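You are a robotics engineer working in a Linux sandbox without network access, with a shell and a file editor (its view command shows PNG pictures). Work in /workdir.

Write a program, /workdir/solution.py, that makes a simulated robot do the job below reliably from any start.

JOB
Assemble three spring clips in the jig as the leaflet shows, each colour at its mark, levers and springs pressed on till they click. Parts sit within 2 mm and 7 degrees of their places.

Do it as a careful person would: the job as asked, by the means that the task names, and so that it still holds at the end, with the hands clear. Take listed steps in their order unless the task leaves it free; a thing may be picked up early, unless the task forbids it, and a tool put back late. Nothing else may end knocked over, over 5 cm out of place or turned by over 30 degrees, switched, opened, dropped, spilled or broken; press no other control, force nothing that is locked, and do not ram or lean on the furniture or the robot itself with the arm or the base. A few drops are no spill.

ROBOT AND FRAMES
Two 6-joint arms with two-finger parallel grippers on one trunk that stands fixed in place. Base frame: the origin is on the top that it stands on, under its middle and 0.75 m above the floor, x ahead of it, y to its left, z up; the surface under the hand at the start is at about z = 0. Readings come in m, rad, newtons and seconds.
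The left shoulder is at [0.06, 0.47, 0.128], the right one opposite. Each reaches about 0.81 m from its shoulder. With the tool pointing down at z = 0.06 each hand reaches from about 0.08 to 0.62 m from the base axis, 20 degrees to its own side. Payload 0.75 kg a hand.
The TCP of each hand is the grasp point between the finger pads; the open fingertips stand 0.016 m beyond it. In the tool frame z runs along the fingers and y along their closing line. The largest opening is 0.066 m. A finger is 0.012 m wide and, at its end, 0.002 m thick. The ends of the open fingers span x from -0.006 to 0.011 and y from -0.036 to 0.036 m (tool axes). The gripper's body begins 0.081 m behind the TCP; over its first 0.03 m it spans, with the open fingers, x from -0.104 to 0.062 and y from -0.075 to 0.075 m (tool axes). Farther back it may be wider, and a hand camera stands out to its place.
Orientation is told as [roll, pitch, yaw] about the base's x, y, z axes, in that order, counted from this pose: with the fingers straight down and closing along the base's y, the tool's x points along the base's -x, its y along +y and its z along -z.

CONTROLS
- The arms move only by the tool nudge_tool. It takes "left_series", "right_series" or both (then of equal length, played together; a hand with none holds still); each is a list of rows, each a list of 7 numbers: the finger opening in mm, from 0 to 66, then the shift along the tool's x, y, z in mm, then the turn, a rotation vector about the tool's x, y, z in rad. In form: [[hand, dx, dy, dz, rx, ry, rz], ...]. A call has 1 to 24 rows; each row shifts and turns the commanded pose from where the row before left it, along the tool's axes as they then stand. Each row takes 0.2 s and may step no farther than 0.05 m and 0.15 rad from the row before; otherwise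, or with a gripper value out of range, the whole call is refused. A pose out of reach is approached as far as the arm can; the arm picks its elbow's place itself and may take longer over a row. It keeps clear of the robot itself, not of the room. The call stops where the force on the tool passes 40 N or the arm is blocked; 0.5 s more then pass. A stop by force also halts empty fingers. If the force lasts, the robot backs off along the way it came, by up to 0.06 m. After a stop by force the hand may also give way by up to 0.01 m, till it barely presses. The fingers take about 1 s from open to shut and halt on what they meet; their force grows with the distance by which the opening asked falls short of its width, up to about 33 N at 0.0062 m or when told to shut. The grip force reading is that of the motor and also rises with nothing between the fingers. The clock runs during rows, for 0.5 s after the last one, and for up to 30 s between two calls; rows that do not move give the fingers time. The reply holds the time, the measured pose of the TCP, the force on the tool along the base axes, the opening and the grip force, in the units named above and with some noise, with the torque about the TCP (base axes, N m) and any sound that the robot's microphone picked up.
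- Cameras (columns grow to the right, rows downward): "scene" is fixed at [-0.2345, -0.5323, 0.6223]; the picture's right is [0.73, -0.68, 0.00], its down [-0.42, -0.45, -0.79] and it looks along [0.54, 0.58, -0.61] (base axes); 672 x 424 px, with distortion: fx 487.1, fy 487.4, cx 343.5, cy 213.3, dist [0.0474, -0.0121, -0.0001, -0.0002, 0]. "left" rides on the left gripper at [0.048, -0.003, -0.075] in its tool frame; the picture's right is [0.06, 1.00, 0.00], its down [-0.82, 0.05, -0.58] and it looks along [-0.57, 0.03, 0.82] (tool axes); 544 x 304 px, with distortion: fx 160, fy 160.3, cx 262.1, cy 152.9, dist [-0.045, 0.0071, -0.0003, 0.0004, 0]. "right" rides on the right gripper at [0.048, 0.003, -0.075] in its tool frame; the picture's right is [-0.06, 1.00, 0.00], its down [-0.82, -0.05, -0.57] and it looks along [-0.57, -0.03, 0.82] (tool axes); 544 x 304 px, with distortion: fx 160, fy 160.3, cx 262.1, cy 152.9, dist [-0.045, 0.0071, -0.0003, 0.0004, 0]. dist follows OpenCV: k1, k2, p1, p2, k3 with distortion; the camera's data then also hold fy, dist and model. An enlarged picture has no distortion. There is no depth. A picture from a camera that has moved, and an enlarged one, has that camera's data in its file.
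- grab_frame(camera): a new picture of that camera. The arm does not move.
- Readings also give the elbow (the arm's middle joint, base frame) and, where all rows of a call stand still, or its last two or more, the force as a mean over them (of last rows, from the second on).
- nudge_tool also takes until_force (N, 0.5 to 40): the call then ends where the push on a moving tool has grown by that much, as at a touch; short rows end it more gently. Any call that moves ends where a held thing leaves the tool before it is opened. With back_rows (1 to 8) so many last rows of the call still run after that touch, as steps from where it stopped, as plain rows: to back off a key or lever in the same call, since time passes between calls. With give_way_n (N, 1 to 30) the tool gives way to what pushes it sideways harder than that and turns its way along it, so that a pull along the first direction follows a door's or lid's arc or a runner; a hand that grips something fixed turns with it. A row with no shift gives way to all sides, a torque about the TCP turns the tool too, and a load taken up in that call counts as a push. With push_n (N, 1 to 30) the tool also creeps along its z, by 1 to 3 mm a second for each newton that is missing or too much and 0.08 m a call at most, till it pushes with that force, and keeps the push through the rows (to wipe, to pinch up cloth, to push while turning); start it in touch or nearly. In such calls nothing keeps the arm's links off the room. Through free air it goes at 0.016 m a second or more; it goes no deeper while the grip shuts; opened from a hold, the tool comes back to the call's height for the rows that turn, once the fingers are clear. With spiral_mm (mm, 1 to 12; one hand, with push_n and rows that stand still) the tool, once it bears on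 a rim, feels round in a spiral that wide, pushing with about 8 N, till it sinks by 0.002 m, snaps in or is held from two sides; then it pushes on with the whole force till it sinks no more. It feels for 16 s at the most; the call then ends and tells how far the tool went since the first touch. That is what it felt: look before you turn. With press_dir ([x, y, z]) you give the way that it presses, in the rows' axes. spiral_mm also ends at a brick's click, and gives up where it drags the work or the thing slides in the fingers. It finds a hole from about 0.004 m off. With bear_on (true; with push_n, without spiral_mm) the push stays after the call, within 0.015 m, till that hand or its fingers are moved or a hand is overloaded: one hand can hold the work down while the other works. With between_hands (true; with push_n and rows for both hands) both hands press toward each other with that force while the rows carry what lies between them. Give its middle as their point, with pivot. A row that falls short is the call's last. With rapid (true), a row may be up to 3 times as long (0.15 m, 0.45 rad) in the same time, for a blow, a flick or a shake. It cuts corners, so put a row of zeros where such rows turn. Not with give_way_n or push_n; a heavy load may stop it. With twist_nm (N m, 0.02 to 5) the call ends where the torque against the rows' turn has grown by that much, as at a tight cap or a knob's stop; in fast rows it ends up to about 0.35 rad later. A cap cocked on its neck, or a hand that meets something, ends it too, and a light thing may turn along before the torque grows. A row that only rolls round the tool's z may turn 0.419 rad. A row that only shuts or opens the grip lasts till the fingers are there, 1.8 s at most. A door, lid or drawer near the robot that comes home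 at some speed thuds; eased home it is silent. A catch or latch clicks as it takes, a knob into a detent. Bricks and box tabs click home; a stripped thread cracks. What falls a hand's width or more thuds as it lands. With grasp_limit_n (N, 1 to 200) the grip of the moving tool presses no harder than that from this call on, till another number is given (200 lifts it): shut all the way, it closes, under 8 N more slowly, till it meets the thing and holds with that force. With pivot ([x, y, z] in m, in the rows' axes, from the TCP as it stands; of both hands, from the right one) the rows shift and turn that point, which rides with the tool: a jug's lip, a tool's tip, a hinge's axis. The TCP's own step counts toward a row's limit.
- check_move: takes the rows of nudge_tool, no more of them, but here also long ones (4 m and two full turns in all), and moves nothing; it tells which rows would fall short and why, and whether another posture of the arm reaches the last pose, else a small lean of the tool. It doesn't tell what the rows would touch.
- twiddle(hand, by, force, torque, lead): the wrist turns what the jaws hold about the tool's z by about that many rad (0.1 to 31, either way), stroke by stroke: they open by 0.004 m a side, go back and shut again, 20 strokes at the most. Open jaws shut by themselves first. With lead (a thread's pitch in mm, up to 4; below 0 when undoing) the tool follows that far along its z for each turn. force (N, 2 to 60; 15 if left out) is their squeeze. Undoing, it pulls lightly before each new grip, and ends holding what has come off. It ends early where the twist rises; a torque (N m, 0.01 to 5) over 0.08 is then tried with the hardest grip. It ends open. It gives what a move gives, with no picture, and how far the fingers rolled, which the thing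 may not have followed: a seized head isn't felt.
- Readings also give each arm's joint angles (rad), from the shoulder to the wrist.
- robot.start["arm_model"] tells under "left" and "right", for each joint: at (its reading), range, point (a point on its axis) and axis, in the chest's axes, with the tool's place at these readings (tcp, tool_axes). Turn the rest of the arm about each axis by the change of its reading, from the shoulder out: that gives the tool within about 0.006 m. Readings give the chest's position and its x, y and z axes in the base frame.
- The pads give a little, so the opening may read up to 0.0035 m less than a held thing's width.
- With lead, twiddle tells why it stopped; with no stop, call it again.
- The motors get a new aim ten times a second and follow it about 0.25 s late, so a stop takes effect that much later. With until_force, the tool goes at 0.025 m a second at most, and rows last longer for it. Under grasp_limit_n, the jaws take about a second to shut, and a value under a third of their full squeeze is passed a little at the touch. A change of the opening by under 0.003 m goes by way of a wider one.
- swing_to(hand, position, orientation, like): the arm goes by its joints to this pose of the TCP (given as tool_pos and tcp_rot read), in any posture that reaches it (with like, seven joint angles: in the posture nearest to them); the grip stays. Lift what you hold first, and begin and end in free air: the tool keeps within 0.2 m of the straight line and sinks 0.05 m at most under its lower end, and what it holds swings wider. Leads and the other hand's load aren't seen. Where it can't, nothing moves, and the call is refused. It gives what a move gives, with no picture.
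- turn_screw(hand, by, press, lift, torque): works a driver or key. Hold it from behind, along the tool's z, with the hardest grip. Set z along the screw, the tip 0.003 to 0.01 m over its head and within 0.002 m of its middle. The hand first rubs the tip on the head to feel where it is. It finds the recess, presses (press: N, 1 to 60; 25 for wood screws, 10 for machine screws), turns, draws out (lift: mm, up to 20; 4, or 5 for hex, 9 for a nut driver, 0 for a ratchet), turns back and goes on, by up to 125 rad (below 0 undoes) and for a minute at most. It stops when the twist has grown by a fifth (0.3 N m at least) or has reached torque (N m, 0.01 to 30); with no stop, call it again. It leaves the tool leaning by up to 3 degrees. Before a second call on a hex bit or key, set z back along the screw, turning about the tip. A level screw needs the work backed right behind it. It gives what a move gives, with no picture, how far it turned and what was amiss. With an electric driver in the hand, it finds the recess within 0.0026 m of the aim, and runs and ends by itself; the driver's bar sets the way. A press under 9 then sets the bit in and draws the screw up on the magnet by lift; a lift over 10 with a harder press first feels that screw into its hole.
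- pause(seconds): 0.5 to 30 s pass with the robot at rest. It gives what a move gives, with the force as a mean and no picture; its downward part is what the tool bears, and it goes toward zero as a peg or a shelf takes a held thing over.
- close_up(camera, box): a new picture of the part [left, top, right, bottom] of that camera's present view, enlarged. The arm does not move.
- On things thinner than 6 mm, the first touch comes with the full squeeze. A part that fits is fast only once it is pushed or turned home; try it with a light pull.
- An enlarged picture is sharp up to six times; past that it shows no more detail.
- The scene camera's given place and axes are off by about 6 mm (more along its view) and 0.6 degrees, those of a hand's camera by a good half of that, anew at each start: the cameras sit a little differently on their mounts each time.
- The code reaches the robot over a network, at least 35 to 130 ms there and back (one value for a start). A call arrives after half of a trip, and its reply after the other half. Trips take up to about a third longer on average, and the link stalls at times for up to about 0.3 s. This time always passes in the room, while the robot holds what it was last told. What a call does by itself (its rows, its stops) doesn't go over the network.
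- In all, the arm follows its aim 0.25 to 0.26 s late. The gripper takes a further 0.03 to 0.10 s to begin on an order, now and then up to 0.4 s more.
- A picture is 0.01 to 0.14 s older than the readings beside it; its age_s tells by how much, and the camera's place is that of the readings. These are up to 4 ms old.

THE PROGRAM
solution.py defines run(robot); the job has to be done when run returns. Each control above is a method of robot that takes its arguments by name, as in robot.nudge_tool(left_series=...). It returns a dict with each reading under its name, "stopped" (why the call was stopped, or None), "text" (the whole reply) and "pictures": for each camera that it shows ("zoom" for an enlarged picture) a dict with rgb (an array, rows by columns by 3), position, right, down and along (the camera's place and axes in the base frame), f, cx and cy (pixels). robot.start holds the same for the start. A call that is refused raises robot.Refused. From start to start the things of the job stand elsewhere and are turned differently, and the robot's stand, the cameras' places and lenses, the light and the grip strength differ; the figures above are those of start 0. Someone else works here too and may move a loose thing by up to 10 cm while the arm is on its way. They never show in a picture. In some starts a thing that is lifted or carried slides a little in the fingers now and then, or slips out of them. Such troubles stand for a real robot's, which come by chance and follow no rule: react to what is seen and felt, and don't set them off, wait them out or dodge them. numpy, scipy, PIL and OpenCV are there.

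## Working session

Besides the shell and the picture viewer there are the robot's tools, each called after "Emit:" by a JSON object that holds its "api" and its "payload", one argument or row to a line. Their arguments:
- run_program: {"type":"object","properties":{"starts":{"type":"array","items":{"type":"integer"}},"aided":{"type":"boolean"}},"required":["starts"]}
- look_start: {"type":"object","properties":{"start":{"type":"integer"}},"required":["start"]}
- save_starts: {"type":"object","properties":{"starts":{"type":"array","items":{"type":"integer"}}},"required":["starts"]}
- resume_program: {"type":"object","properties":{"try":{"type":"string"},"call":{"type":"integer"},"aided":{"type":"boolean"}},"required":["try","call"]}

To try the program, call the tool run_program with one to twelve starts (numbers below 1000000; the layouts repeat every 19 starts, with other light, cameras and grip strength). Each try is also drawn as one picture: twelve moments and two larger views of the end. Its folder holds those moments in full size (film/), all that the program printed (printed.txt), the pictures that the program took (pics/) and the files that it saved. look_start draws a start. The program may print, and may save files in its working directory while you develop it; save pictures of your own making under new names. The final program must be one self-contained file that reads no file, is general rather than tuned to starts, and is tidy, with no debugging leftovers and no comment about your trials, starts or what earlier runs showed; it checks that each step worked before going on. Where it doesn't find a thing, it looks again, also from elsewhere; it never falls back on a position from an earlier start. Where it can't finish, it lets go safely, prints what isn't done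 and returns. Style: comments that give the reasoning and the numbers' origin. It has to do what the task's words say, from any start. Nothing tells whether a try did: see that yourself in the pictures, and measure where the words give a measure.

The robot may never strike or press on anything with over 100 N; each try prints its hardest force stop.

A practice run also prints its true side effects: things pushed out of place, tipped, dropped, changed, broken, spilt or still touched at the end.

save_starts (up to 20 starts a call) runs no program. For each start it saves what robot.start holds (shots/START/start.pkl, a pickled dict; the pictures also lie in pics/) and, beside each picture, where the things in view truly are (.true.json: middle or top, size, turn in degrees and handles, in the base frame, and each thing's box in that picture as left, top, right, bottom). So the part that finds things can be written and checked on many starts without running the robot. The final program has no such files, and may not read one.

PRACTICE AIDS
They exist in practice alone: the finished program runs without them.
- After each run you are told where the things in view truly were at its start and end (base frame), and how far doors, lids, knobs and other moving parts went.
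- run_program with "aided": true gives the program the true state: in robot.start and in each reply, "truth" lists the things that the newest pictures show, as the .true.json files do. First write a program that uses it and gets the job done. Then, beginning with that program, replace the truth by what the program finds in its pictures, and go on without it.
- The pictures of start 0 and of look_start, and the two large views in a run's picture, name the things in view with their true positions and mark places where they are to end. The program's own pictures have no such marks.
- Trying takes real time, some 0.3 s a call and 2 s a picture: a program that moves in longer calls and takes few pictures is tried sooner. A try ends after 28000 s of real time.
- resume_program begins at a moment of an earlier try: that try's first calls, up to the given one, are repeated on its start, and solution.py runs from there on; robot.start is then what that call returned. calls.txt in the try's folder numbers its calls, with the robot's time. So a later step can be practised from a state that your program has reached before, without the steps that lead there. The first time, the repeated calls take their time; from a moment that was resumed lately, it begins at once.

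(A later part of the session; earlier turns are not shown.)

View /workdir/v/a.png

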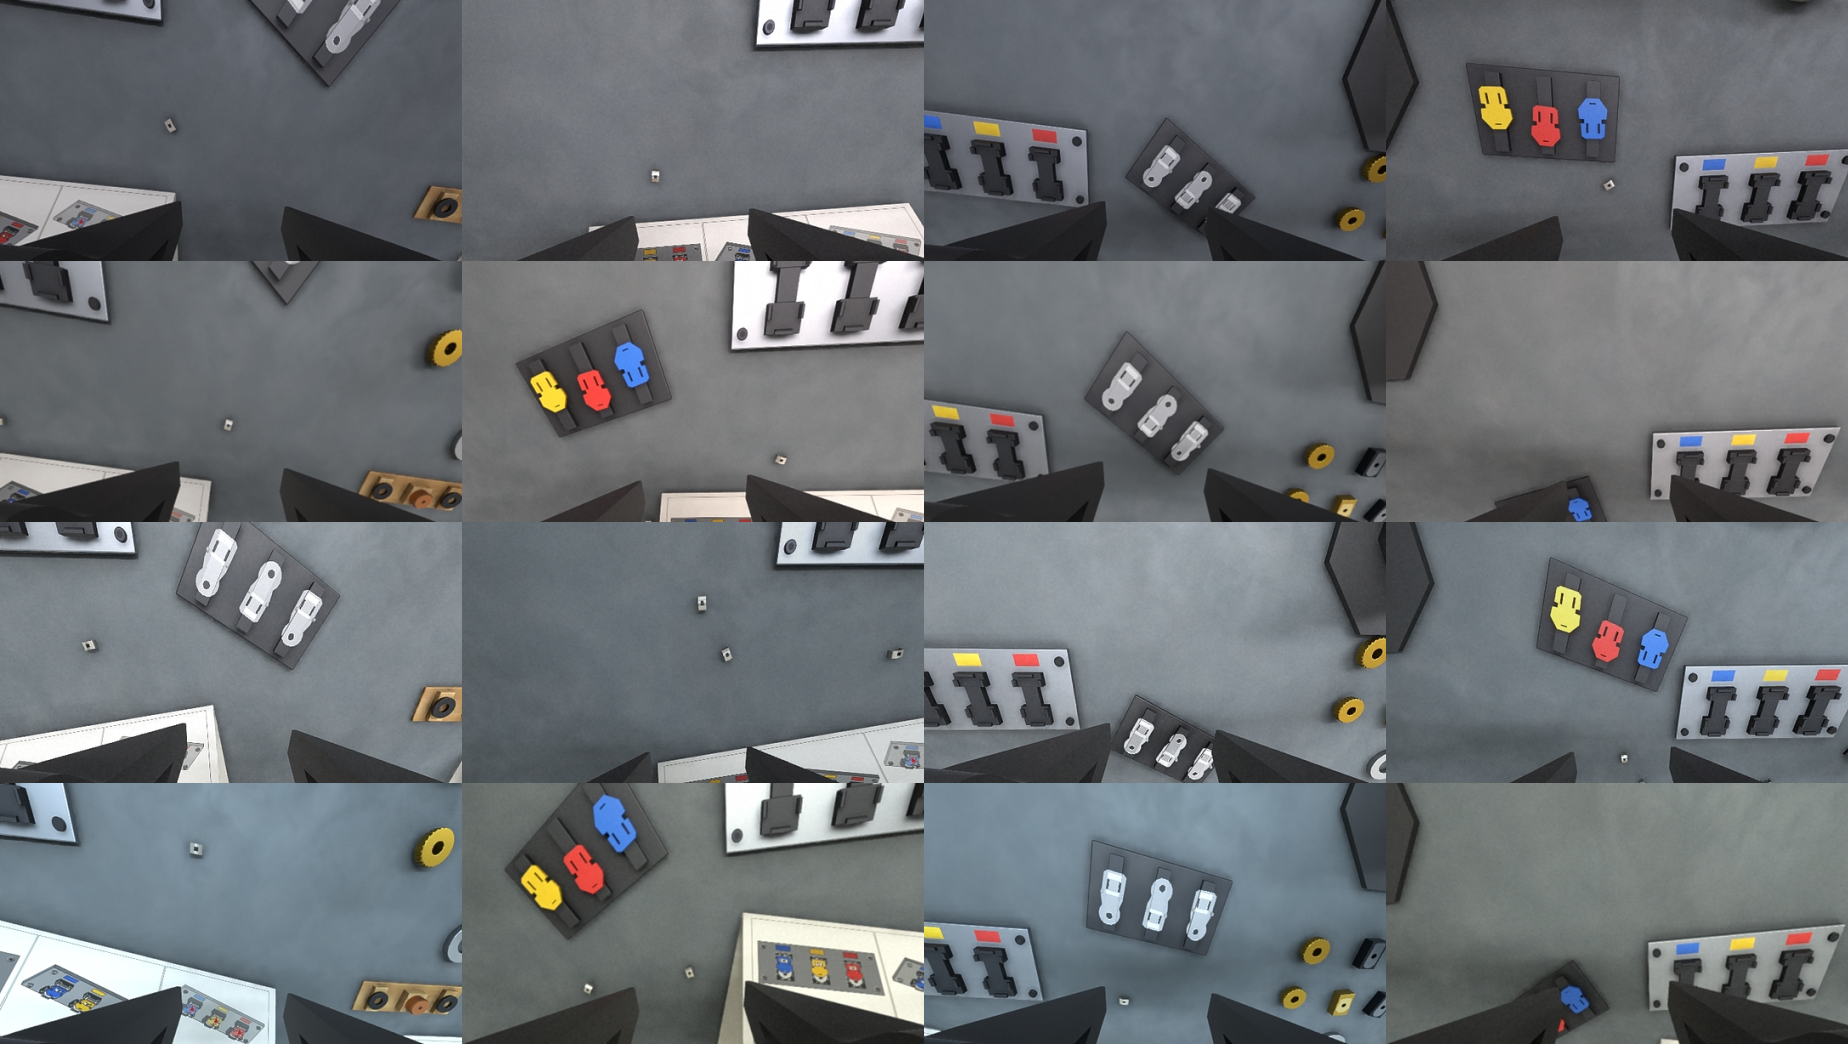

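```bash
cd /workdir && ls && cat devlib.py
```

```text
an1.py
an2.py
an3.py
devlib.py
exp.py
jigfit.pkl
m_base.py
m_fing.py
m_jig.py
m_lever.py
m_spr.py
mont.py
mv.py
pics
runs
shots
solution.py
start0
v
vt.py
import numpy as np, cv2, pickle, time
from scipy.spatial.transform import Rotation as Rot
np.set_printoptions(precision=4,suppress=True,linewidth=160)
R0=np.diag([-1.,1,-1])
def rot(rpy): return Rot.from_euler('xyz',rpy).as_matrix()@R0
def save(name,p):
    cv2.imwrite(name+'.png',p['rgb'][:,:,::-1])
    pickle.dump(p,open(name+'.pkl','wb'))
def proj(p,X):
    d=np.array(X)-p['position']; z=d@p['along']
    x,y=d@p['right']/z,d@p['down']/z
    if 'dist' in p:
        r2=x*x+y*y; k=1+p['dist'][0]*r2+p['dist'][1]*r2*r2; x,y=x*k,y*k
    return np.array([p['cx']+p['f']*x,p['cy']+p['f']*y])
class Dev:
    def __init__(s,robot):
        s.robot=robot; st=robot.start; s.last=st
        s.cur={h:(np.array(st[h+'_tool_pos']),rot(st[h+'_tcp_rot'])) for h in('left','right')}
        s.g={'left':66,'right':66}
    def go(s,h,p,R=None,g=None,step=0.03,hold=0,verbose=True,**kw):
        p0,Ra=s.cur[h]; p=np.array(p,float)
        if R is None: R=Ra
        if g is None: g=s.g[h]
        s.g[h]=g
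        rv=Rot.from_matrix(Ra.T@R).as_rotvec()
        n=int(max(1,np.ceil(np.linalg.norm(p-p0)/step),np.ceil(np.linalg.norm(rv)/0.14)))
        rows=[];Rk=Ra
        for k in range(n):
            rows.append([g,*(Rk.T@(p-p0)/n*1000),*(rv/n)]); Rk=Rk@Rot.from_rotvec(rv/n).as_matrix()
        rows+=[[g,0,0,0,0,0,0]]*hold
        for i in range(0,len(rows),24):
            r=s.robot.nudge_tool(**{h+'_series':[[float(x) for x in w] for w in rows[i:i+24]]},**kw)
        s.cur[h]=(p,R); s.last=r
        if verbose: print(h,p,'->',r[h+'_tool_pos'],r[h+'_tcp_rot'],r[h+'_wrist_force'],r['stopped'],r['t'])
        return r
    def frame(s,h,name=None):
        r=s.robot.grab_frame(camera=h); p=r['pictures'][h]; p['read']={k:v for k,v in r.items() if k!='pictures'}
        if name: save(name,p)
        return p
    def zoom(s,h,uv,z,name=None):
        w,hh=(544/z,304/z) if h!='scene' else (672/z,424/z)
        W,H=w*z,hh*z; uv=(np.clip(uv[0],w/2,W-w/2),np.clip(uv[1],hh/2,H-hh/2))
        r=s.robot.close_up(camera=h,box=[int(round(v)) for v in(uv[0]-w/2,uv[1]-hh/2,uv[0]+w/2,uv[1]+hh/2)]); p=r['pictures']['zoom']; p['read']={k:v for k,v in r.items() if k!='pictures'}
        if name: save(name,p)
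        return p
class Kin:
    def __init__(s,st,h):
        m=st['arm_model'][h]; J=[0,1,3,4,5,6]
        s.q0=np.array(m['at'])[J]; s.P=np.array(m['point'])[J]+st['chest position']; s.A=np.array(m['axis'])[J]; s.A/=np.linalg.norm(s.A,axis=1)[:,None]
        s.T0=np.eye(4); s.T0[:3,:3]=Rot.from_matrix(np.array(m['tool_axes']).T).as_matrix(); s.T0[:3,3]=np.array(m['tcp'])+st['chest position']
    def fk(s,q,jac=False):
        T=np.eye(4); ax=[];pt=[]
        for a,p,d in zip(s.A,s.P,q-s.q0):
            ax.append(T[:3,:3]@a); pt.append(T[:3,:3]@p+T[:3,3])
            M=np.eye(4); M[:3,:3]=Rot.from_rotvec(a*d).as_matrix(); M[:3,3]=p-M[:3,:3]@p; T=T@M
        T=T@s.T0
        if not jac: return T
        return T,np.vstack([np.cross(ax,T[:3,3]-np.array(pt)).T,np.array(ax).T])
    def ik(s,p,R,q):
        q=np.array(q,float)
        for _ in range(20):
            T,J=s.fk(q,True); e=np.r_[p-T[:3,3],Rot.from_matrix(R@T[:3,:3].T).as_rotvec()]
            q+=np.clip(np.linalg.solve(J,e),-.3,.3)
            if abs(e).max()<1e-7: break
        return q
def joints(r,h): return np.array(r[h+'_joint angles'])[[0,1,3,4,5,6]]
```

```bash
cd /workdir && cat vt.py mv.py m_lever.py m_base.py m_jig.py m_spr.py m_fing.py mont.py exp.py
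```

```text
import numpy as np, cv2, pickle
from scipy.spatial.transform import Rotation as Rot
np.set_printoptions(precision=3,suppress=True,linewidth=170)
def load(f): return pickle.load(open(f,'rb'))
def K(p): return np.array([[p['f'],0,p['cx']],[0,p['f'],p['cy']],[0,0,1]])
def camT(p):
    T=np.eye(4); T[:3,:3]=Rot.from_matrix(np.c_[p['right'],p['down'],p['along']]).as_matrix(); T[:3,3]=np.array(p['position'])*1000; return T
def pose(x,y,z,yaw):
    T=np.eye(4); T[:3,:3]=Rot.from_euler('z',yaw,degrees=True).as_matrix(); T[:3,3]=x,y,z; return T
def rect(p,Tco,z,xr,yr,s=16,grid=5,gamma=1):
    # Tco: object in camera. image x right = obj x, image up = obj y
    xs=np.arange(xr[0],xr[1],1/s); ys=np.arange(yr[1],yr[0],-1/s)
    X,Y=np.meshgrid(xs,ys); P=np.stack([X,Y,np.full_like(X,z)],-1)@Tco[:3,:3].T+Tco[:3,3]
    u=p['f']*P[...,0]/P[...,2]+p['cx']; v=p['f']*P[...,1]/P[...,2]+p['cy']
    im=cv2.remap(p['rgb'][:,:,::-1].copy(),u.astype('f4'),v.astype('f4'),cv2.INTER_CUBIC)
    im=(255*(im/255.)**gamma).astype('u1')
    if grid:
        o=im.copy()
        for x in range(int(np.ceil(xr[0]/grid))*grid,int(xr[1]),grid):
            c=int(round((x-xr[0])*s)); cv2.line(o,(c,0),(c,im.shape[0]),(0,255,0),1); cv2.putText(im,str(x),(c+2,12),0,0.4,(0,255,255),1)
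        for y in range(int(np.ceil(yr[0]/grid))*grid,int(yr[1]),grid):
            c=int(round((yr[1]-y)*s)); cv2.line(o,(0,c),(im.shape[1],c),(0,255,0),1); cv2.putText(im,str(y),(2,c-2),0,0.4,(0,255,255),1)
        im=cv2.addWeighted(im,0.75,o,0.25,0)
    return im
# offline multi-view parametric edge fitter
from vt import *
from scipy.optimize import least_squares
from scipy.ndimage import map_coordinates, gaussian_filter
def sym(h):
    h=[tuple(p) for p in h]
    o=[(x,-y) for x,y in h if y!=0][::-1]
    return np.array(h+o,float)
def rectp(x0,x1,y0,y1): return np.array([(x0,y0),(x1,y0),(x1,y1),(x0,y1)],float)
def prism(loops,a,b,axis='z',use='tbv',off=(0,0,0)):
    """returns faces (list of list of loops 3D) and edges"""
    def up(L,h):
        P=np.c_[L,np.full(len(L),h)]
        return {'z':P,'x':P[:,[2,0,1]],'y':P[:,[0,2,1]]}[axis]+off
    faces=[[up(L,a) for L in loops],[up(L,b) for L in loops]]; edges=[]
    for L in loops:
        A,B=up(L,a),up(L,b); n=len(L)
        for i in range(n):
            j=(i+1)%n
            faces.append([np.array([A[i],A[j],B[j],B[i]])])
            if 't' in use: edges.append((B[i],B[j]))
            if 'b' in use: edges.append((A[i],A[j]))
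            if 'v' in use: edges.append((A[i],B[i]))
    return faces,edges
def join(*s): return sum((x[0] for x in s),[]),sum((x[1] for x in s),[])
def visible(faces,X,C,eps=0.08):
    D=C-X; D/=np.linalg.norm(D,axis=1)[:,None]; vis=np.ones(len(X),bool)
    for loops in faces:
        L=loops[0]; n=np.cross(L,np.roll(L,-1,0)).sum(0); nn=np.linalg.norm(n)
        if nn<1e-9: continue
        n/=nn; den=D@n; den[abs(den)<1e-9]=1e-9; t=((L[0]-X)@n)/den
        m=np.flatnonzero(vis&(t>eps))
        if not len(m): continue
        H=X[m]+D[m]*t[m,None]; ax=[i for i in range(3) if i!=np.argmax(abs(n))]
        x,y=H[:,ax[0],None],H[:,ax[1],None]
        A=np.vstack(loops)[:,ax]; B=np.vstack([np.roll(l,-1,0) for l in loops])[:,ax]
        dy=B[:,1]-A[:,1]; dy[dy==0]=1e-12
        c=((A[:,1]>y)!=(B[:,1]>y))&(x<A[:,0]+(y-A[:,1])/dy*(B[:,0]-A[:,0]))
        vis[m[c.sum(1)%2==1]]=False
    return vis
def v2T(v):
    T=np.eye(4); T[:3,:3]=Rot.from_rotvec(v[:3]).as_matrix(); T[:3,3]=v[3:]; return T
def T2v(T): return np.r_[Rot.from_matrix(T[:3,:3]).as_rotvec(),T[:3,3]]
def pr(p,T,X):
    P=X@T[:3,:3].T+T[:3,3]; return P[:,:2]/P[:,2:]*p['f']+[p['cx'],p['cy']]
def pnp(p,X,uv,T0):
    X=np.array(X,float); uv=np.array(uv,float); v0=T2v(T0)
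    r=least_squares(lambda v:np.r_[(pr(p,v2T(v),X)-uv).ravel(),Rot.from_matrix(v2T(v)[:3,:3]@T0[:3,:3].T).as_rotvec()*10],v0); return v2T(r.x)
def match(p,T,model,rad,step=3.0,gamma=1,thr=2.0):
    faces,edges=model; E=np.array(edges)
    a,b=pr(p,T,E[:,0]),pr(p,T,E[:,1]); ln=np.linalg.norm(b-a,axis=1)
    idx=[];ts=[]
    for i,l in enumerate(ln):
        n=int((l-4)//step)
        if 0<n<2000: idx+=[i]*n; ts+=list((2+(np.arange(n)+.5)/n*(l-4))/l)
    idx=np.array(idx);ts=np.array(ts)
    X=E[idx,0]+(E[idx,1]-E[idx,0])*ts[:,None]; uv=pr(p,T,X); H,W=p['rgb'].shape[:2]
    ok=(uv[:,0]>rad+3)&(uv[:,0]<W-rad-4)&(uv[:,1]>rad+3)&(uv[:,1]<H-rad-4)
    idx,X,uv=idx[ok],X[ok],uv[ok]
    ok=visible(faces,X,np.linalg.inv(T)[:3,3]); idx,X,uv=idx[ok],X[ok],uv[ok]
    d=(b-a)[idx]/ln[idx,None]; nr=np.c_[-d[:,1],d[:,0]]
    s=np.arange(-rad-1,rad+1.01,0.25)
    if '_im' not in p: p['_im']=gaussian_filter(255*(p['rgb']/255.)**gamma,(0.7,0.7,0))
    im=p['_im']; prof=0
    for o in (-2,-1,0,1,2):
        Q=uv[:,None]+nr[:,None]*s[None,:,None]+d[:,None]*o
        prof=prof+np.stack([map_coordinates(im[...,c],[Q[...,1],Q[...,0]],order=1) for c in range(3)],-1)/5
    g=np.linalg.norm(prof[:,4:]-prof[:,:-4],axis=2); s=s[2:-2]
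    pk=(g[:,1:-1]>=g[:,:-2])&(g[:,1:-1]>g[:,2:]); sc=np.where(pk,g[:,1:-1]*np.exp(-.5*(s[1:-1]/rad)**2*2),0)
    k=sc.argmax(1)+1; r=np.arange(len(k)); g0,g1,g2=g[r,k-1],g[r,k],g[r,k+1]
    off=s[k]+0.25*0.5*(g0-g2)/np.minimum(g0-2*g1+g2,-1e-9)
    ok=(sc.max(1)>thr)
    return idx[ok],(uv+nr*off[:,None])[ok],np.minimum(g1[ok]/10,1)**.5,uv
def resid(p,T,E,m):
    a,b=pr(p,T,E[m[0],0]),pr(p,T,E[m[0],1]); d=b-a; d/=np.linalg.norm(d,axis=1)[:,None]+1e-12
    q=m[1]-a; return (q[:,1]*d[:,0]-q[:,0]*d[:,1])*m[2]
def fit(build,par,free,views,Ts,rads,gamma=1,prior=0.5,thr=2.0,extra=None):
    par=dict(par); par0=dict(par); Ts=list(Ts)
    for rad in rads:
        model=build(par); ms=[match(p,T,model,rad,gamma=gamma,thr=thr) for p,T in zip(views,Ts)]
        nf=len(free); cache={}
        def f(x):
            key=x[:nf].tobytes()
            if key not in cache:
                q=dict(par); q.update(zip(free,x[:nf])); cache[key]=np.array(build(q)[1])
            E=cache[key]
            TT=[T@v2T(x[nf+6*i:nf+6*i+6]) for i,T in enumerate(Ts)]
            return np.concatenate([resid(p,T,E,m) for p,T,m in zip(views,TT,ms)]+[(x[:nf]-[par0[k] for k in free])*prior]+([extra(TT)] if extra else []))
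        r=least_squares(f,np.r_[[par[k] for k in free],np.zeros(6*len(Ts))],loss='cauchy',f_scale=max(0.35,rad/6),x_scale='jac',max_nfev=12)
        par.update(zip(free,r.x[:nf])); Ts=[T@v2T(r.x[nf+6*i:nf+6*i+6]) for i,T in enumerate(Ts)]
    E=np.array(build(par)[1])
    print('med res',[round(float(np.median(abs(resid(p,T,E,m)/m[2]))),2) for p,T,m in zip(views,Ts,ms)])
    return par,Ts
def draw(p,T,model,sc=2,gamma=1):
    im=cv2.resize((255*(p['rgb'][:,:,::-1]/255.)**gamma).astype('u1'),None,fx=sc,fy=sc,interpolation=cv2.INTER_CUBIC)
    for u in match(p,T,model,1,step=2.5)[3]:
        cv2.circle(im,tuple(int(x) for x in np.round(((u+.5)*sc-.5)*16)),12,(0,255,0),-1,cv2.LINE_AA,4)
    return im
def show(par): print(', '.join(f'{k}={v:.2f}' for k,v in par.items()))
from mv import *
from mont import mont
R='runs/005_start18/'
par=dict(L=18,ya=8.5,xb=-15.6,yb=11.5,xc=-4.3,yc=12.3,xd=-4.3,yd=8.7,xe=-0.5,ye=8.7,xf=0,yf=13.5,xg=8.3,yg=14.5,yh=6.4,s0=-13.3,s1=-4.2,sa=4.7,sb=7,t0=13.2,t1=14.3,ty=3.2,h=4)
def build(q):
    globals().update(q)
    o=sym([(-L,ya),(xb,yb),(xc,yc),(xd,yd),(xe,ye),(xf,yf),(xg,yg),(L,yh)])
    return prism([o,rectp(s0,s1,sa,sb),rectp(s0,s1,-sb,-sa),rectp(t0,t1,-ty,ty)],0,h)
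if __name__=='__main__':
    views=[load(R+f'lev{i}z.pkl') for i in range(4)]
    tl=lambda k,pts:[((x-653*(k%3))/1.2,(y-368*(k//3))/1.2) for x,y in pts]
    W=pose(187,-271,15,-14)
    pts=[([(-18,8.5,4),(-18,-8.5,4),(8.3,14.5,4),(8.3,-14.5,4)],[(387,125),(260,140),(439,320),(251,338)]),
     ([(-15.6,11.5,4),(-15.6,-11.5,4),(18,6.4,4),(18,-6.4,4)],[(1060,348),(1051,177),(832,338),(815,250)]),
     ([(-15.6,11.5,4),(-15.6,-11.5,4),(8.3,14.5,4),(8.3,-14.5,4)],[(1712,276),(1707,158),(1562,305),(1535,160)]),
     ([(-15.6,11.5,4),(-15.6,-11.5,4),(18,6.4,4),(18,-6.4,4)],[(501,626),(382,560),(335,728),(278,698)])]
    Ts=[pnp(p,X,tl(k,uv),np.linalg.inv(camT(p))@W) for k,(p,(X,uv)) in enumerate(zip(views,pts))]
    par,Ts=fit(build,par,[],views,Ts,[6,4])
    par,Ts=fit(build,par,[k for k in par if k!='L'],views,Ts,[5,4,3,2,2]); show(par)
    for p,T in zip(views,Ts): print(T2v(W@np.linalg.inv(T)@np.linalg.inv(camT(p)))[:3]*57.3,(W@np.linalg.inv(T))[:3,3]-camT(p)[:3,3])
    mont([draw(p,T,build(par),1.5) for p,T in zip(views,Ts)],2,'v/a.png')
from mv import *
from mont import mont
R='runs/005_start18/'
par=dict(L=25,ya=8.5,xb=-22.6,yb=11.2,xc=-1,yc=11.2,xd=7.3,yd=9,xe=11,ye=10.6,xf=15,yf=11.2,xg=19,yg=10,xh=22.2,yh=7.7,xi=24.3,yi=4.1,hx=16.4,hr=3.3,s0=-17.2,s1=-8,sa=4.8,sb=7.1,h=2.4,p0=-8.1,p1=-5.1,pa=8.8,pb=11.1,ph=10,pt=11,pc=0.6,rh=4.5,r0=-23.3,r1=-18.3,ry=8,rz=3.5)
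def build(q):
    globals().update(q)
    o=sym([(-L,ya),(xb,yb),(xc,yc),(xd,yd),(xe,ye),(xf,yf),(xg,yg),(xh,yh),(xi,yi),(L,0)])
    a=(np.arange(12))*np.pi/6
    S=[prism([o,rectp(s0,s1,sa,sb),rectp(s0,s1,-sb,-sa),np.c_[hx+hr*np.cos(a),hr*np.sin(a)]],0,h,use='tb')]
    pf=np.array([(p0,h),(p0,ph),(p0+pc,pt),(p1-pc,pt),(p1,ph),(p1,h)])
    S+=[prism([pf],pa,pb,'y'),prism([pf],-pb,-pa,'y'),prism([rectp(p0,p1,-pa,pa)],h,rh,use='t')]
    return join(*S)
if __name__=='__main__':
    views=[load(R+f'base{i}z.pkl') for i in range(6)]
    tl=lambda k,pts:[((x-653*(k%3))/1.2,(y-368*(k//3))/1.2) for x,y in pts]
    W=pose(327,150,15,-175)
    pts=[([(16.4,0,2.4),(7.3,9,2.4),(7.3,-9,2.4),(-22.6,11.2,2.4),(-22.6,-11.2,2.4)],[(347,112),(283,183),(391,186),(261,358),(377,361)]),
     ([(16.4,0,2.4),(7.3,9,2.4),(7.3,-9,2.4),(-22.6,11.2,2.4),(-22.6,-11.2,2.4)],[(980,120),(918,172),(1029,176),(898,307),(1018,315)]),
     ([(16.4,0,2.4),(7.3,9,2.4),(7.3,-9,2.4),(-22.6,11.2,2.4),(-22.6,-11.2,2.4)],[(1553,149),(1612,230),(1628,82),(1805,272),(1849,93)]),
     ([(16.4,0,2.4),(7.3,9,2.4),(-22.6,11.2,2.4),(-22.6,-11.2,0),(-6.6,10,11)],[(227,506),(286,557),(470,591),(504,463),(368,617)]),
     ([(16.4,0,2.4),(7.3,9,2.4),(-22.6,11.2,2.4),(-22.6,-11.2,0),(-6.6,10,11)],[(827,482),(884,519),(1073,545),(1087,457),(960,580)]),
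     ([(16.4,0,2.4),(7.3,9,2.4),(-22.6,11.2,2.4),(-22.6,-11.2,0),(-6.6,10,11)],[(1553,475),(1557,546),(1665,648),(1750,558),(1600,636)])]
    Ts=[pnp(p,X,tl(k,uv),np.linalg.inv(camT(p))@W) for k,(p,(X,uv)) in enumerate(zip(views,pts))]
    C=[camT(p) for p in views]
    def extra(TT):
        r=np.array([T2v(W@np.linalg.inv(T)@np.linalg.inv(c))[:3]*57.3 for T,c in zip(TT,C)]); return ((r-r.mean(0))*0.7).ravel()
    par,Ts=fit(build,par,[],views,Ts,[5,4],gamma=1.5,extra=extra)
    par,Ts=fit(build,par,[k for k in par if k!='L'],views,Ts,[3,3,2,2],gamma=1.5,prior=2,extra=extra); show(par)
    for p,T in zip(views,Ts): print(T2v(W@np.linalg.inv(T)@np.linalg.inv(camT(p)))[:3]*57.3,(W@np.linalg.inv(T))[:3,3]-camT(p)[:3,3])
    mont([draw(p,T,build(par),2,1.5)[:,100:1000] for p,T in list(zip(views,Ts))[2:]],2,'v/a.png')
from mv import *
from mont import mont
R='runs/005_start18/'
par=dict(P=60,px0=-50.5,px1=37,py=104,m0=-46.3,m1=-34.8,my=12.5,B=29,b1=-15.5,b2=7,by=15,ry=8,H=10,
  ti=11.7,to=15,tc=13.3,h1=2,h2=4.5,f0=-23,f1=-16,r0=9,r1=19,ei=25.7,ec=27.3,eo=29,ey=8,sx0=-41,sx1=28,sy=95,sr=4.7,sh=4)
def build(q):
    globals().update(q); S=[prism([rectp(px0,px1,-py,py)],-8,0,use='t')]
    for k in(-1,0,1):
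        o=(0,k*P,0)
        S.append(prism([rectp(m0,m1,-my,my)],0,0.02,use='t',off=o))
        S.append(prism([sym([(-B,by),(b1,by),(b1,ry),(b2,ry),(b2,by),(B,by)])],0,H,off=o))
        for s in(-1,1):
            pf=np.array([(s*ti,H),(s*ti,H+h1),(s*tc,H+h2),(s*to,H+h2),(s*to,H)])
            S+=[prism([pf],f0,f1,'x',off=o),prism([pf],r0,r1,'x',off=o)]
            pf=np.array([(s*ei,H),(s*ei,H+h1),(s*ec,H+h2),(s*eo,H+h2),(s*eo,H)])
            S.append(prism([pf],-ey,ey,'y',off=o))
    a=np.arange(12)*np.pi/6
    for x in(sx0,sx1):
        for y in(-sy,sy): S.append(prism([np.c_[x+sr*np.cos(a),y+sr*np.sin(a)]],0,sh,use='tb'))
    return join(*S)
if __name__=='__main__':
    views=[load(R+f'jig{i}z.pkl') for i in range(7)]
    tl=lambda k,pts:[((x-653*(k%3))/1.2,(y-368*(k//3))/1.2) for x,y in pts]
    W=pose(247,0,8,0); a,b,c=-46.3,-34.8,12.5
    pts=[([(-50.5,-104,0),(-50.5,104,0),(37,-104,0),(37,104,0)],[(690,472),(1285,434),(762,717),(1228,689)]),
     ([(a,-60-c,0),(b,-60+c,0),(b,60-c,0),(a,c,0),(29,-15,10),(29,15,10)],[(1330,428),(1452,480),(1842,449),(1697,398),(1609,727),(1712,722)]),
     ([(a,-60-c,0),(b,-60+c,0),(b,60-c,0),(a,c,0),(29,-15,10),(29,15,10)],[(2,773),(130,820),(576,790),(409,745),(298,1057),(416,1053)]),
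     ([(a,-c,0),(b,-c,0),(a,c,0),(b,c,0),(29,-15,10),(7,-15,10)],[(1186,900),(1120,906),(1174,1044),(1117,1049),(752,930),(890,917)]),
     ([(a,-c,0),(b,-c,0),(a,c,0),(b,c,0),(29,-15,0),(7,-15,0),(a,60-c,0)],[(1809,860),(1752,866),(1804,957),(1752,962),(1437,892),(1548,881),(1798,1066)]),
     ([(a,-c,0),(b,-c,0),(a,c,0),(b,c,0),(29,-15,0),(7,-15,0),(a,60-c,0)],[(546,1212),(487,1219),(530,1285),(479,1290),(180,1250),(286,1239),(511,1355)]),
     ([(a,-c,0),(b,-c,0),(a,c,0),(b,c,0),(-29,-15,0),(29,-15,10)],[(1109,1136),(1065,1188),(1209,1208),(1164,1252),(1034,1206),(880,1420)])]
    Ts=[pnp(p,X,tl(k+4,uv),np.linalg.inv(camT(p))@W) for k,(p,(X,uv)) in enumerate(zip(views,pts))]
    par,Ts=fit(build,par,'px0 px1 py m0 m1 my B b1 b2 by ry H sx0 sx1 sy'.split(),views,Ts,[10,8,6],gamma=.6,thr=8); show(par)
    par,Ts=fit(build,par,[k for k in par if k not in('P',)],views,Ts,[5,4,3,2,2],gamma=.6,thr=1.5,prior=2); show(par)
    for p,T in zip(views,Ts): print(T2v(W@np.linalg.inv(T)@np.linalg.inv(camT(p)))[:3]*57.3,(W@np.linalg.inv(T))[:3,3]-camT(p)[:3,3])
    pickle.dump((par,Ts),open('jigfit.pkl','wb'))
    mont([draw(p,T,build(par),1.7,.6) for p,T in list(zip(views,Ts))[1:]],2,'v/a.png')
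from mv import *
from mont import mont
R='runs/005_start18/'
par=dict(w=3.75,H=11.3,y0=6.2,y1=6.0,z1=1.5,y2=6.6,z2=7.8,y3=6.2,z3=9.4,y4=4.8,z4=10.4,y5=2.3,z5=11.1,t=0.7,wx=1.8,wy=2.2)
def build(q):
    globals().update(q)
    h=np.array([(y0,0),(y1,z1),(y2,z2),(y3,z3),(y4,z4),(y5,z5),(0,H)]); o=np.vstack([h,h[-2::-1]*[-1,1]])
    d=np.gradient(o,axis=0); d[1:-1]=(lambda e:e[1:]+e[:-1])(np.diff(o,axis=0)/np.linalg.norm(np.diff(o,axis=0),axis=1)[:,None]); d/=np.linalg.norm(d,axis=1)[:,None]
    i=o+t*np.c_[-d[:,1],d[:,0]]
    f,e=prism([np.vstack([o,i[::-1]])],-w,w,'x',use='tb')
    for s in(-1,1):
        e.append((np.array([-w,s*y0,0]),np.array([w,s*y0,0])))
        e.append((np.array([-wx,s*wy,z5+.1]),np.array([wx,s*wy,z5+.1])))
        e.append((np.array([s*wx,-wy,z5+.1]),np.array([s*wx,0,H+.02])));e.append((np.array([s*wx,wy,z5+.1]),np.array([s*wx,0,H+.02])))
    return f,e
if __name__=='__main__':
    mont([cv2.resize(cv2.imread(R+f'spr{i}z.png')[y:y+150,x:x+150],None,fx=5,fy=5,interpolation=cv2.INTER_CUBIC) for i,x,y in[(2,200,30),(3,180,30)]],2,'v/b.png')
from mv import *
from mont import mont
R='runs/008_start18/'
st=load('shots/18/start.pkl')
from devlib import rot
def mount(st,h):
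    T=np.eye(4); T[:3,:3]=rot(st[h+'_tcp_rot']); T[:3,3]=np.array(st[h+'_tool_pos'])*1e3
    return np.linalg.inv(T)@camT(st['pictures'][h])
for h in('right',):
    Ms=np.array([T2v(mount(load(f'shots/{s}/start.pkl'),h)) for s in range(19)]); print(h,Ms.mean(0),Ms.std(0),np.round(Ms.mean(0)[:3],5).tolist())
    0 and print([ (load(f'shots/{s}/start.pkl')['pictures'][h]['cx'],load(f'shots/{s}/start.pkl')['pictures'][h]['cy'],load(f'shots/{s}/start.pkl')['pictures'][h]['dist'][0]) for s in range(3)])
M=v2T(Ms.mean(0))
G=[65.9,44.1,23.9,12.0]; views=[load(R+f'f{g}.pkl') for g in(66,44,24,12)]
def edges(q,g):
    w,t,y0,nx,fx,iy,ox,oy=q; E=[]
    for s in(1,-1):
        A=np.array([w,s*(g/2+y0),16]);B=A*[-1,1,1];C=A+[0,s*t,0]
        E+=[(A,B),(A,C),(C,C+25*np.array([ox,s*oy,-1])),(B,B+25*np.array([fx,s*iy,-1])),(A,A+25*np.array([nx,s*iy,-1]))]
    return np.array(E)
tl=lambda k,pts:np.array([((x-598*(k%3))/1.1,(y-338*(k//3))/1.1) for x,y in pts])
pts=[[(489,77),(482,128),(105,101),(116,149)],[(1021,80),(1019,132),(766,96),(775,146)],[(1560,83),(1560,135),(1420,92),(1427,142)],[(329,422),(331,474),(260,428),(263,478)]]
q=np.array([6,1.5,0,.3,0,0,.3,.4]); 
def f0(x):
    Mi=M.copy(); Mi[:3,3]+=x[:3]; T=np.linalg.inv(Mi); qq=q.copy(); qq[[0,2]]=x[3:]
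    return np.concatenate([(pr(p,T,edges(qq,g)[[0,5]].reshape(4,3))-tl(k,u)).ravel() for k,(p,g,u) in enumerate(zip(views,G,pts))])
r=least_squares(f0,[0,0,0,6,0]); print(r.x,r.fun.std()); q[[0,2]]=r.x[3:]
lin=[[(540,110),(535,245),(60,118),(85,250)],[(1150,145),(1052,280),(640,160),(745,280)],[(1700,165),(1584,290),(1290,175),(1404,290)],[(480,520),(362,660),(120,540),(240,660)]]
def un(x):
    Mi=M@v2T(np.r_[x[11:14],0,0,0]); Mi[:3,3]+=x[:3]; return np.linalg.inv(Mi),x[3:11]
x=np.r_[r.x[:3],q,0,0,0]
def f1(x):
    T,qq=un(x); o=[]
    for k,(p,g,u,l) in enumerate(zip(views,G,pts,lin)):
        E=edges(qq,g); o.append((pr(p,T,E[[0,5]].reshape(4,3))-tl(k,u)).ravel())
        if k in(1,2): o.append(resid(p,T,E,(np.array([2,3,7,8]),tl(k,l),1)))
    return np.concatenate(o+[x[11:]*3000,(x[3:11]-q)*3])
x=least_squares(f1,x).x; print(x)
for rad in(10,6,4,3,2,2):
    T,qq=un(x); ms=[match(p,T,([],edges(qq,g)),rad,gamma=.6) for p,g in zip(views,G)]
    def f2(x):
        T,qq=un(x); return np.concatenate([resid(p,T,edges(qq,g),m) for p,g,m in zip(views,G,ms)]+[x[11:]*5000,(x[3:11]-q)*.3])
    r=least_squares(f2,x,loss='cauchy',f_scale=rad/4); x=r.x
print(x,np.median(abs(r.fun)))
T,qq=un(x); [print(np.round([np.mean(resid(p,T,edges(qq,g),m)[m[0]==i]) for i in range(10)],2)) for p,g,m in zip(views,G,ms)]; mont([draw(p,T,([],edges(qq,g)),1.5,.6) for p,g in zip(views,G)],2,'v/a.png',0.9)
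import sys,cv2,numpy as np
def mont(ims,cols,out,scale=1.0):
    ims=[cv2.imread(i) if isinstance(i,str) else i for i in ims]
    ims=[cv2.resize(i,None,fx=scale,fy=scale,interpolation=cv2.INTER_CUBIC if scale>1 else cv2.INTER_AREA) for i in ims]
    h=max(i.shape[0] for i in ims); w=max(i.shape[1] for i in ims)
    rows=(len(ims)+cols-1)//cols
    M=np.zeros((rows*h,cols*w,3),np.uint8)
    for k,i in enumerate(ims):
        if i.ndim==2: i=cv2.cvtColor(i,cv2.COLOR_GRAY2BGR)
        M[k//cols*h:k//cols*h+i.shape[0],k%cols*w:k%cols*w+i.shape[1]]=i
    cv2.imwrite(out,M)
if __name__=='__main__':
    mont(sys.argv[4:],int(sys.argv[1]),sys.argv[3],float(sys.argv[2]))
def run(robot):
    d=Dev(robot); pickle.dump({k:v for k,v in robot.start.items()},open('start.pkl','wb'))
    def both(x,g):
        ser={}
        for h,y in(('left',.19),('right',-.19)):
            p0,Ra=d.cur[h]; p=np.array([x,y,.25]); R=rot([0,0,0]); rv=Rot.from_matrix(Ra.T@R).as_rotvec(); n=8
            ser[h+'_series']=[[g,*map(float,Ra.T@(p-p0)/n*1000),*map(float,rv/n)]]*n+[[g,0,0,0,0,0,0]]; d.cur[h]=(p,R)
        return robot.nudge_tool(**ser)
    for i,x in enumerate((.36,.18)):
        r=both(x,40)
        for h in('left','right'):
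            p=d.zoom(h,(262,76),2); p['read']=r; save(f's{h}{i}',p)
    for h in('left','right'):
        p=d.zoom(h,(262,152),4); p['read']=r; save(f'f{h}',p)
```

```bash
cd /workdir && ls runs runs/005_start18 runs/006_start18 runs/008_start18 v pics | head -150
```

```text
pics:

runs:
002_start1
003_start18
004_start18
005_start18
006_start18
007_start18
008_start18
009_start0
009_start1
009_start2
009_start3
009_start4
009_start5
009_start6
009_start7
009_start8
009_start9

runs/005_start18:
base0f.pkl
base0f.png
base0z.pkl
base0z.png
base1f.pkl
base1f.png
base1z.pkl
base1z.png
base2f.pkl
base2f.png
base2z.pkl
base2z.png
base3f.pkl
base3f.png
base3z.pkl
base3z.png
base4f.pkl
base4f.png
base4z.pkl
base4z.png
base5f.pkl
base5f.png
base5z.pkl
base5z.png
calls.txt
film
film.png
jig0f.pkl
jig0f.png
jig0z.pkl
jig0z.png
jig1f.pkl
jig1f.png
jig1z.pkl
jig1z.png
jig2f.pkl
jig2f.png
jig2z.pkl
jig2z.png
jig3f.pkl
jig3f.png
jig3z.pkl
jig3z.png
jig4f.pkl
jig4f.png
jig4z.pkl
jig4z.png
jig5f.pkl
jig5f.png
jig5z.pkl
jig5z.png
jig6f.pkl
jig6f.png
jig6z.pkl
jig6z.png
lev0f.pkl
lev0f.png
lev0z.pkl
lev0z.png
lev1f.pkl
lev1f.png
lev1z.pkl
lev1z.png
lev2f.pkl
lev2f.png
lev2z.pkl
lev2z.png
lev3f.pkl
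lev3f.png
lev3z.pkl
lev3z.png
pics
printed.txt
solution.py
spr0f.pkl
spr0f.png
spr0z.pkl
spr0z.png
spr1f.pkl
spr1f.png
spr1z.pkl
spr1z.png
spr2f.pkl
spr2f.png
spr2z.pkl
spr2z.png
spr3f.pkl
spr3f.png
spr3z.pkl
spr3z.png
spr4f.pkl
spr4f.png
spr4z.pkl
spr4z.png

runs/006_start18:
a0.pkl
a0.png
a1.pkl
a1.png
a10.pkl
a10.png
a11.pkl
a11.png
a12.pkl
a12.png
a13.pkl
a13.png
a14.pkl
a14.png
a15.pkl
a15.png
a16.pkl
a16.png
a17.pkl
a17.png
a18.pkl
a18.png
a19.pkl
a19.png
a2.pkl
a2.png
a20.pkl
a20.png
a21.pkl
a21.png
a22.pkl
a22.png
```

View /workdir/start0/pics/000_scene.png

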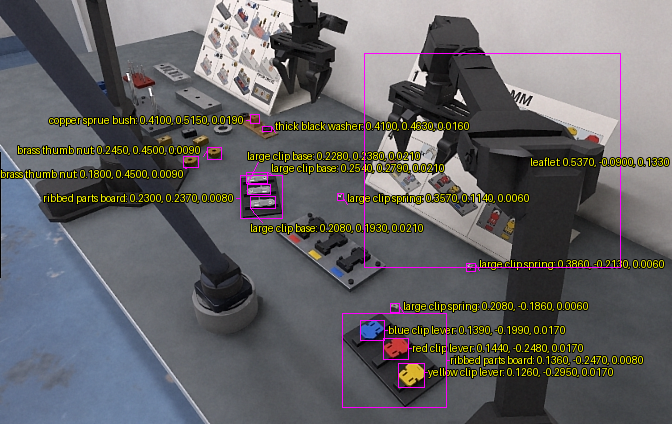

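```bash
cd /workdir && R=runs/005_start18 && python3 mont.py 3 1.0 v/a.png $R/base2z.png $R/base3z.png $R/base5z.png $R/lev0z.png $R/lev2z.png $R/jig3z.png $R/jig5z.png $R/jig6z.png $R/spr0z.png $R/spr2z.png $R/spr3z.png $R/spr4z.png; ls runs/002_start1 runs/003_start18 runs/004_start18 | head -60
```

```text
runs/002_start1:
pics

runs/003_start18:
calls.txt
film
film.png
leaf.pkl
leaf.png
leafz0.pkl
leafz0.png
leafz1.pkl
leafz1.png
pics
printed.txt
solution.py
sz0.pkl
sz0.png
sz1.pkl
sz1.png
sz2.pkl
sz2.png
sz3.pkl
sz3.png
sz4.pkl
sz4.png

runs/004_start18:
base0f.pkl
base0f.png
calls.txt
film
film.png
pics
printed.txt
solution.py
```

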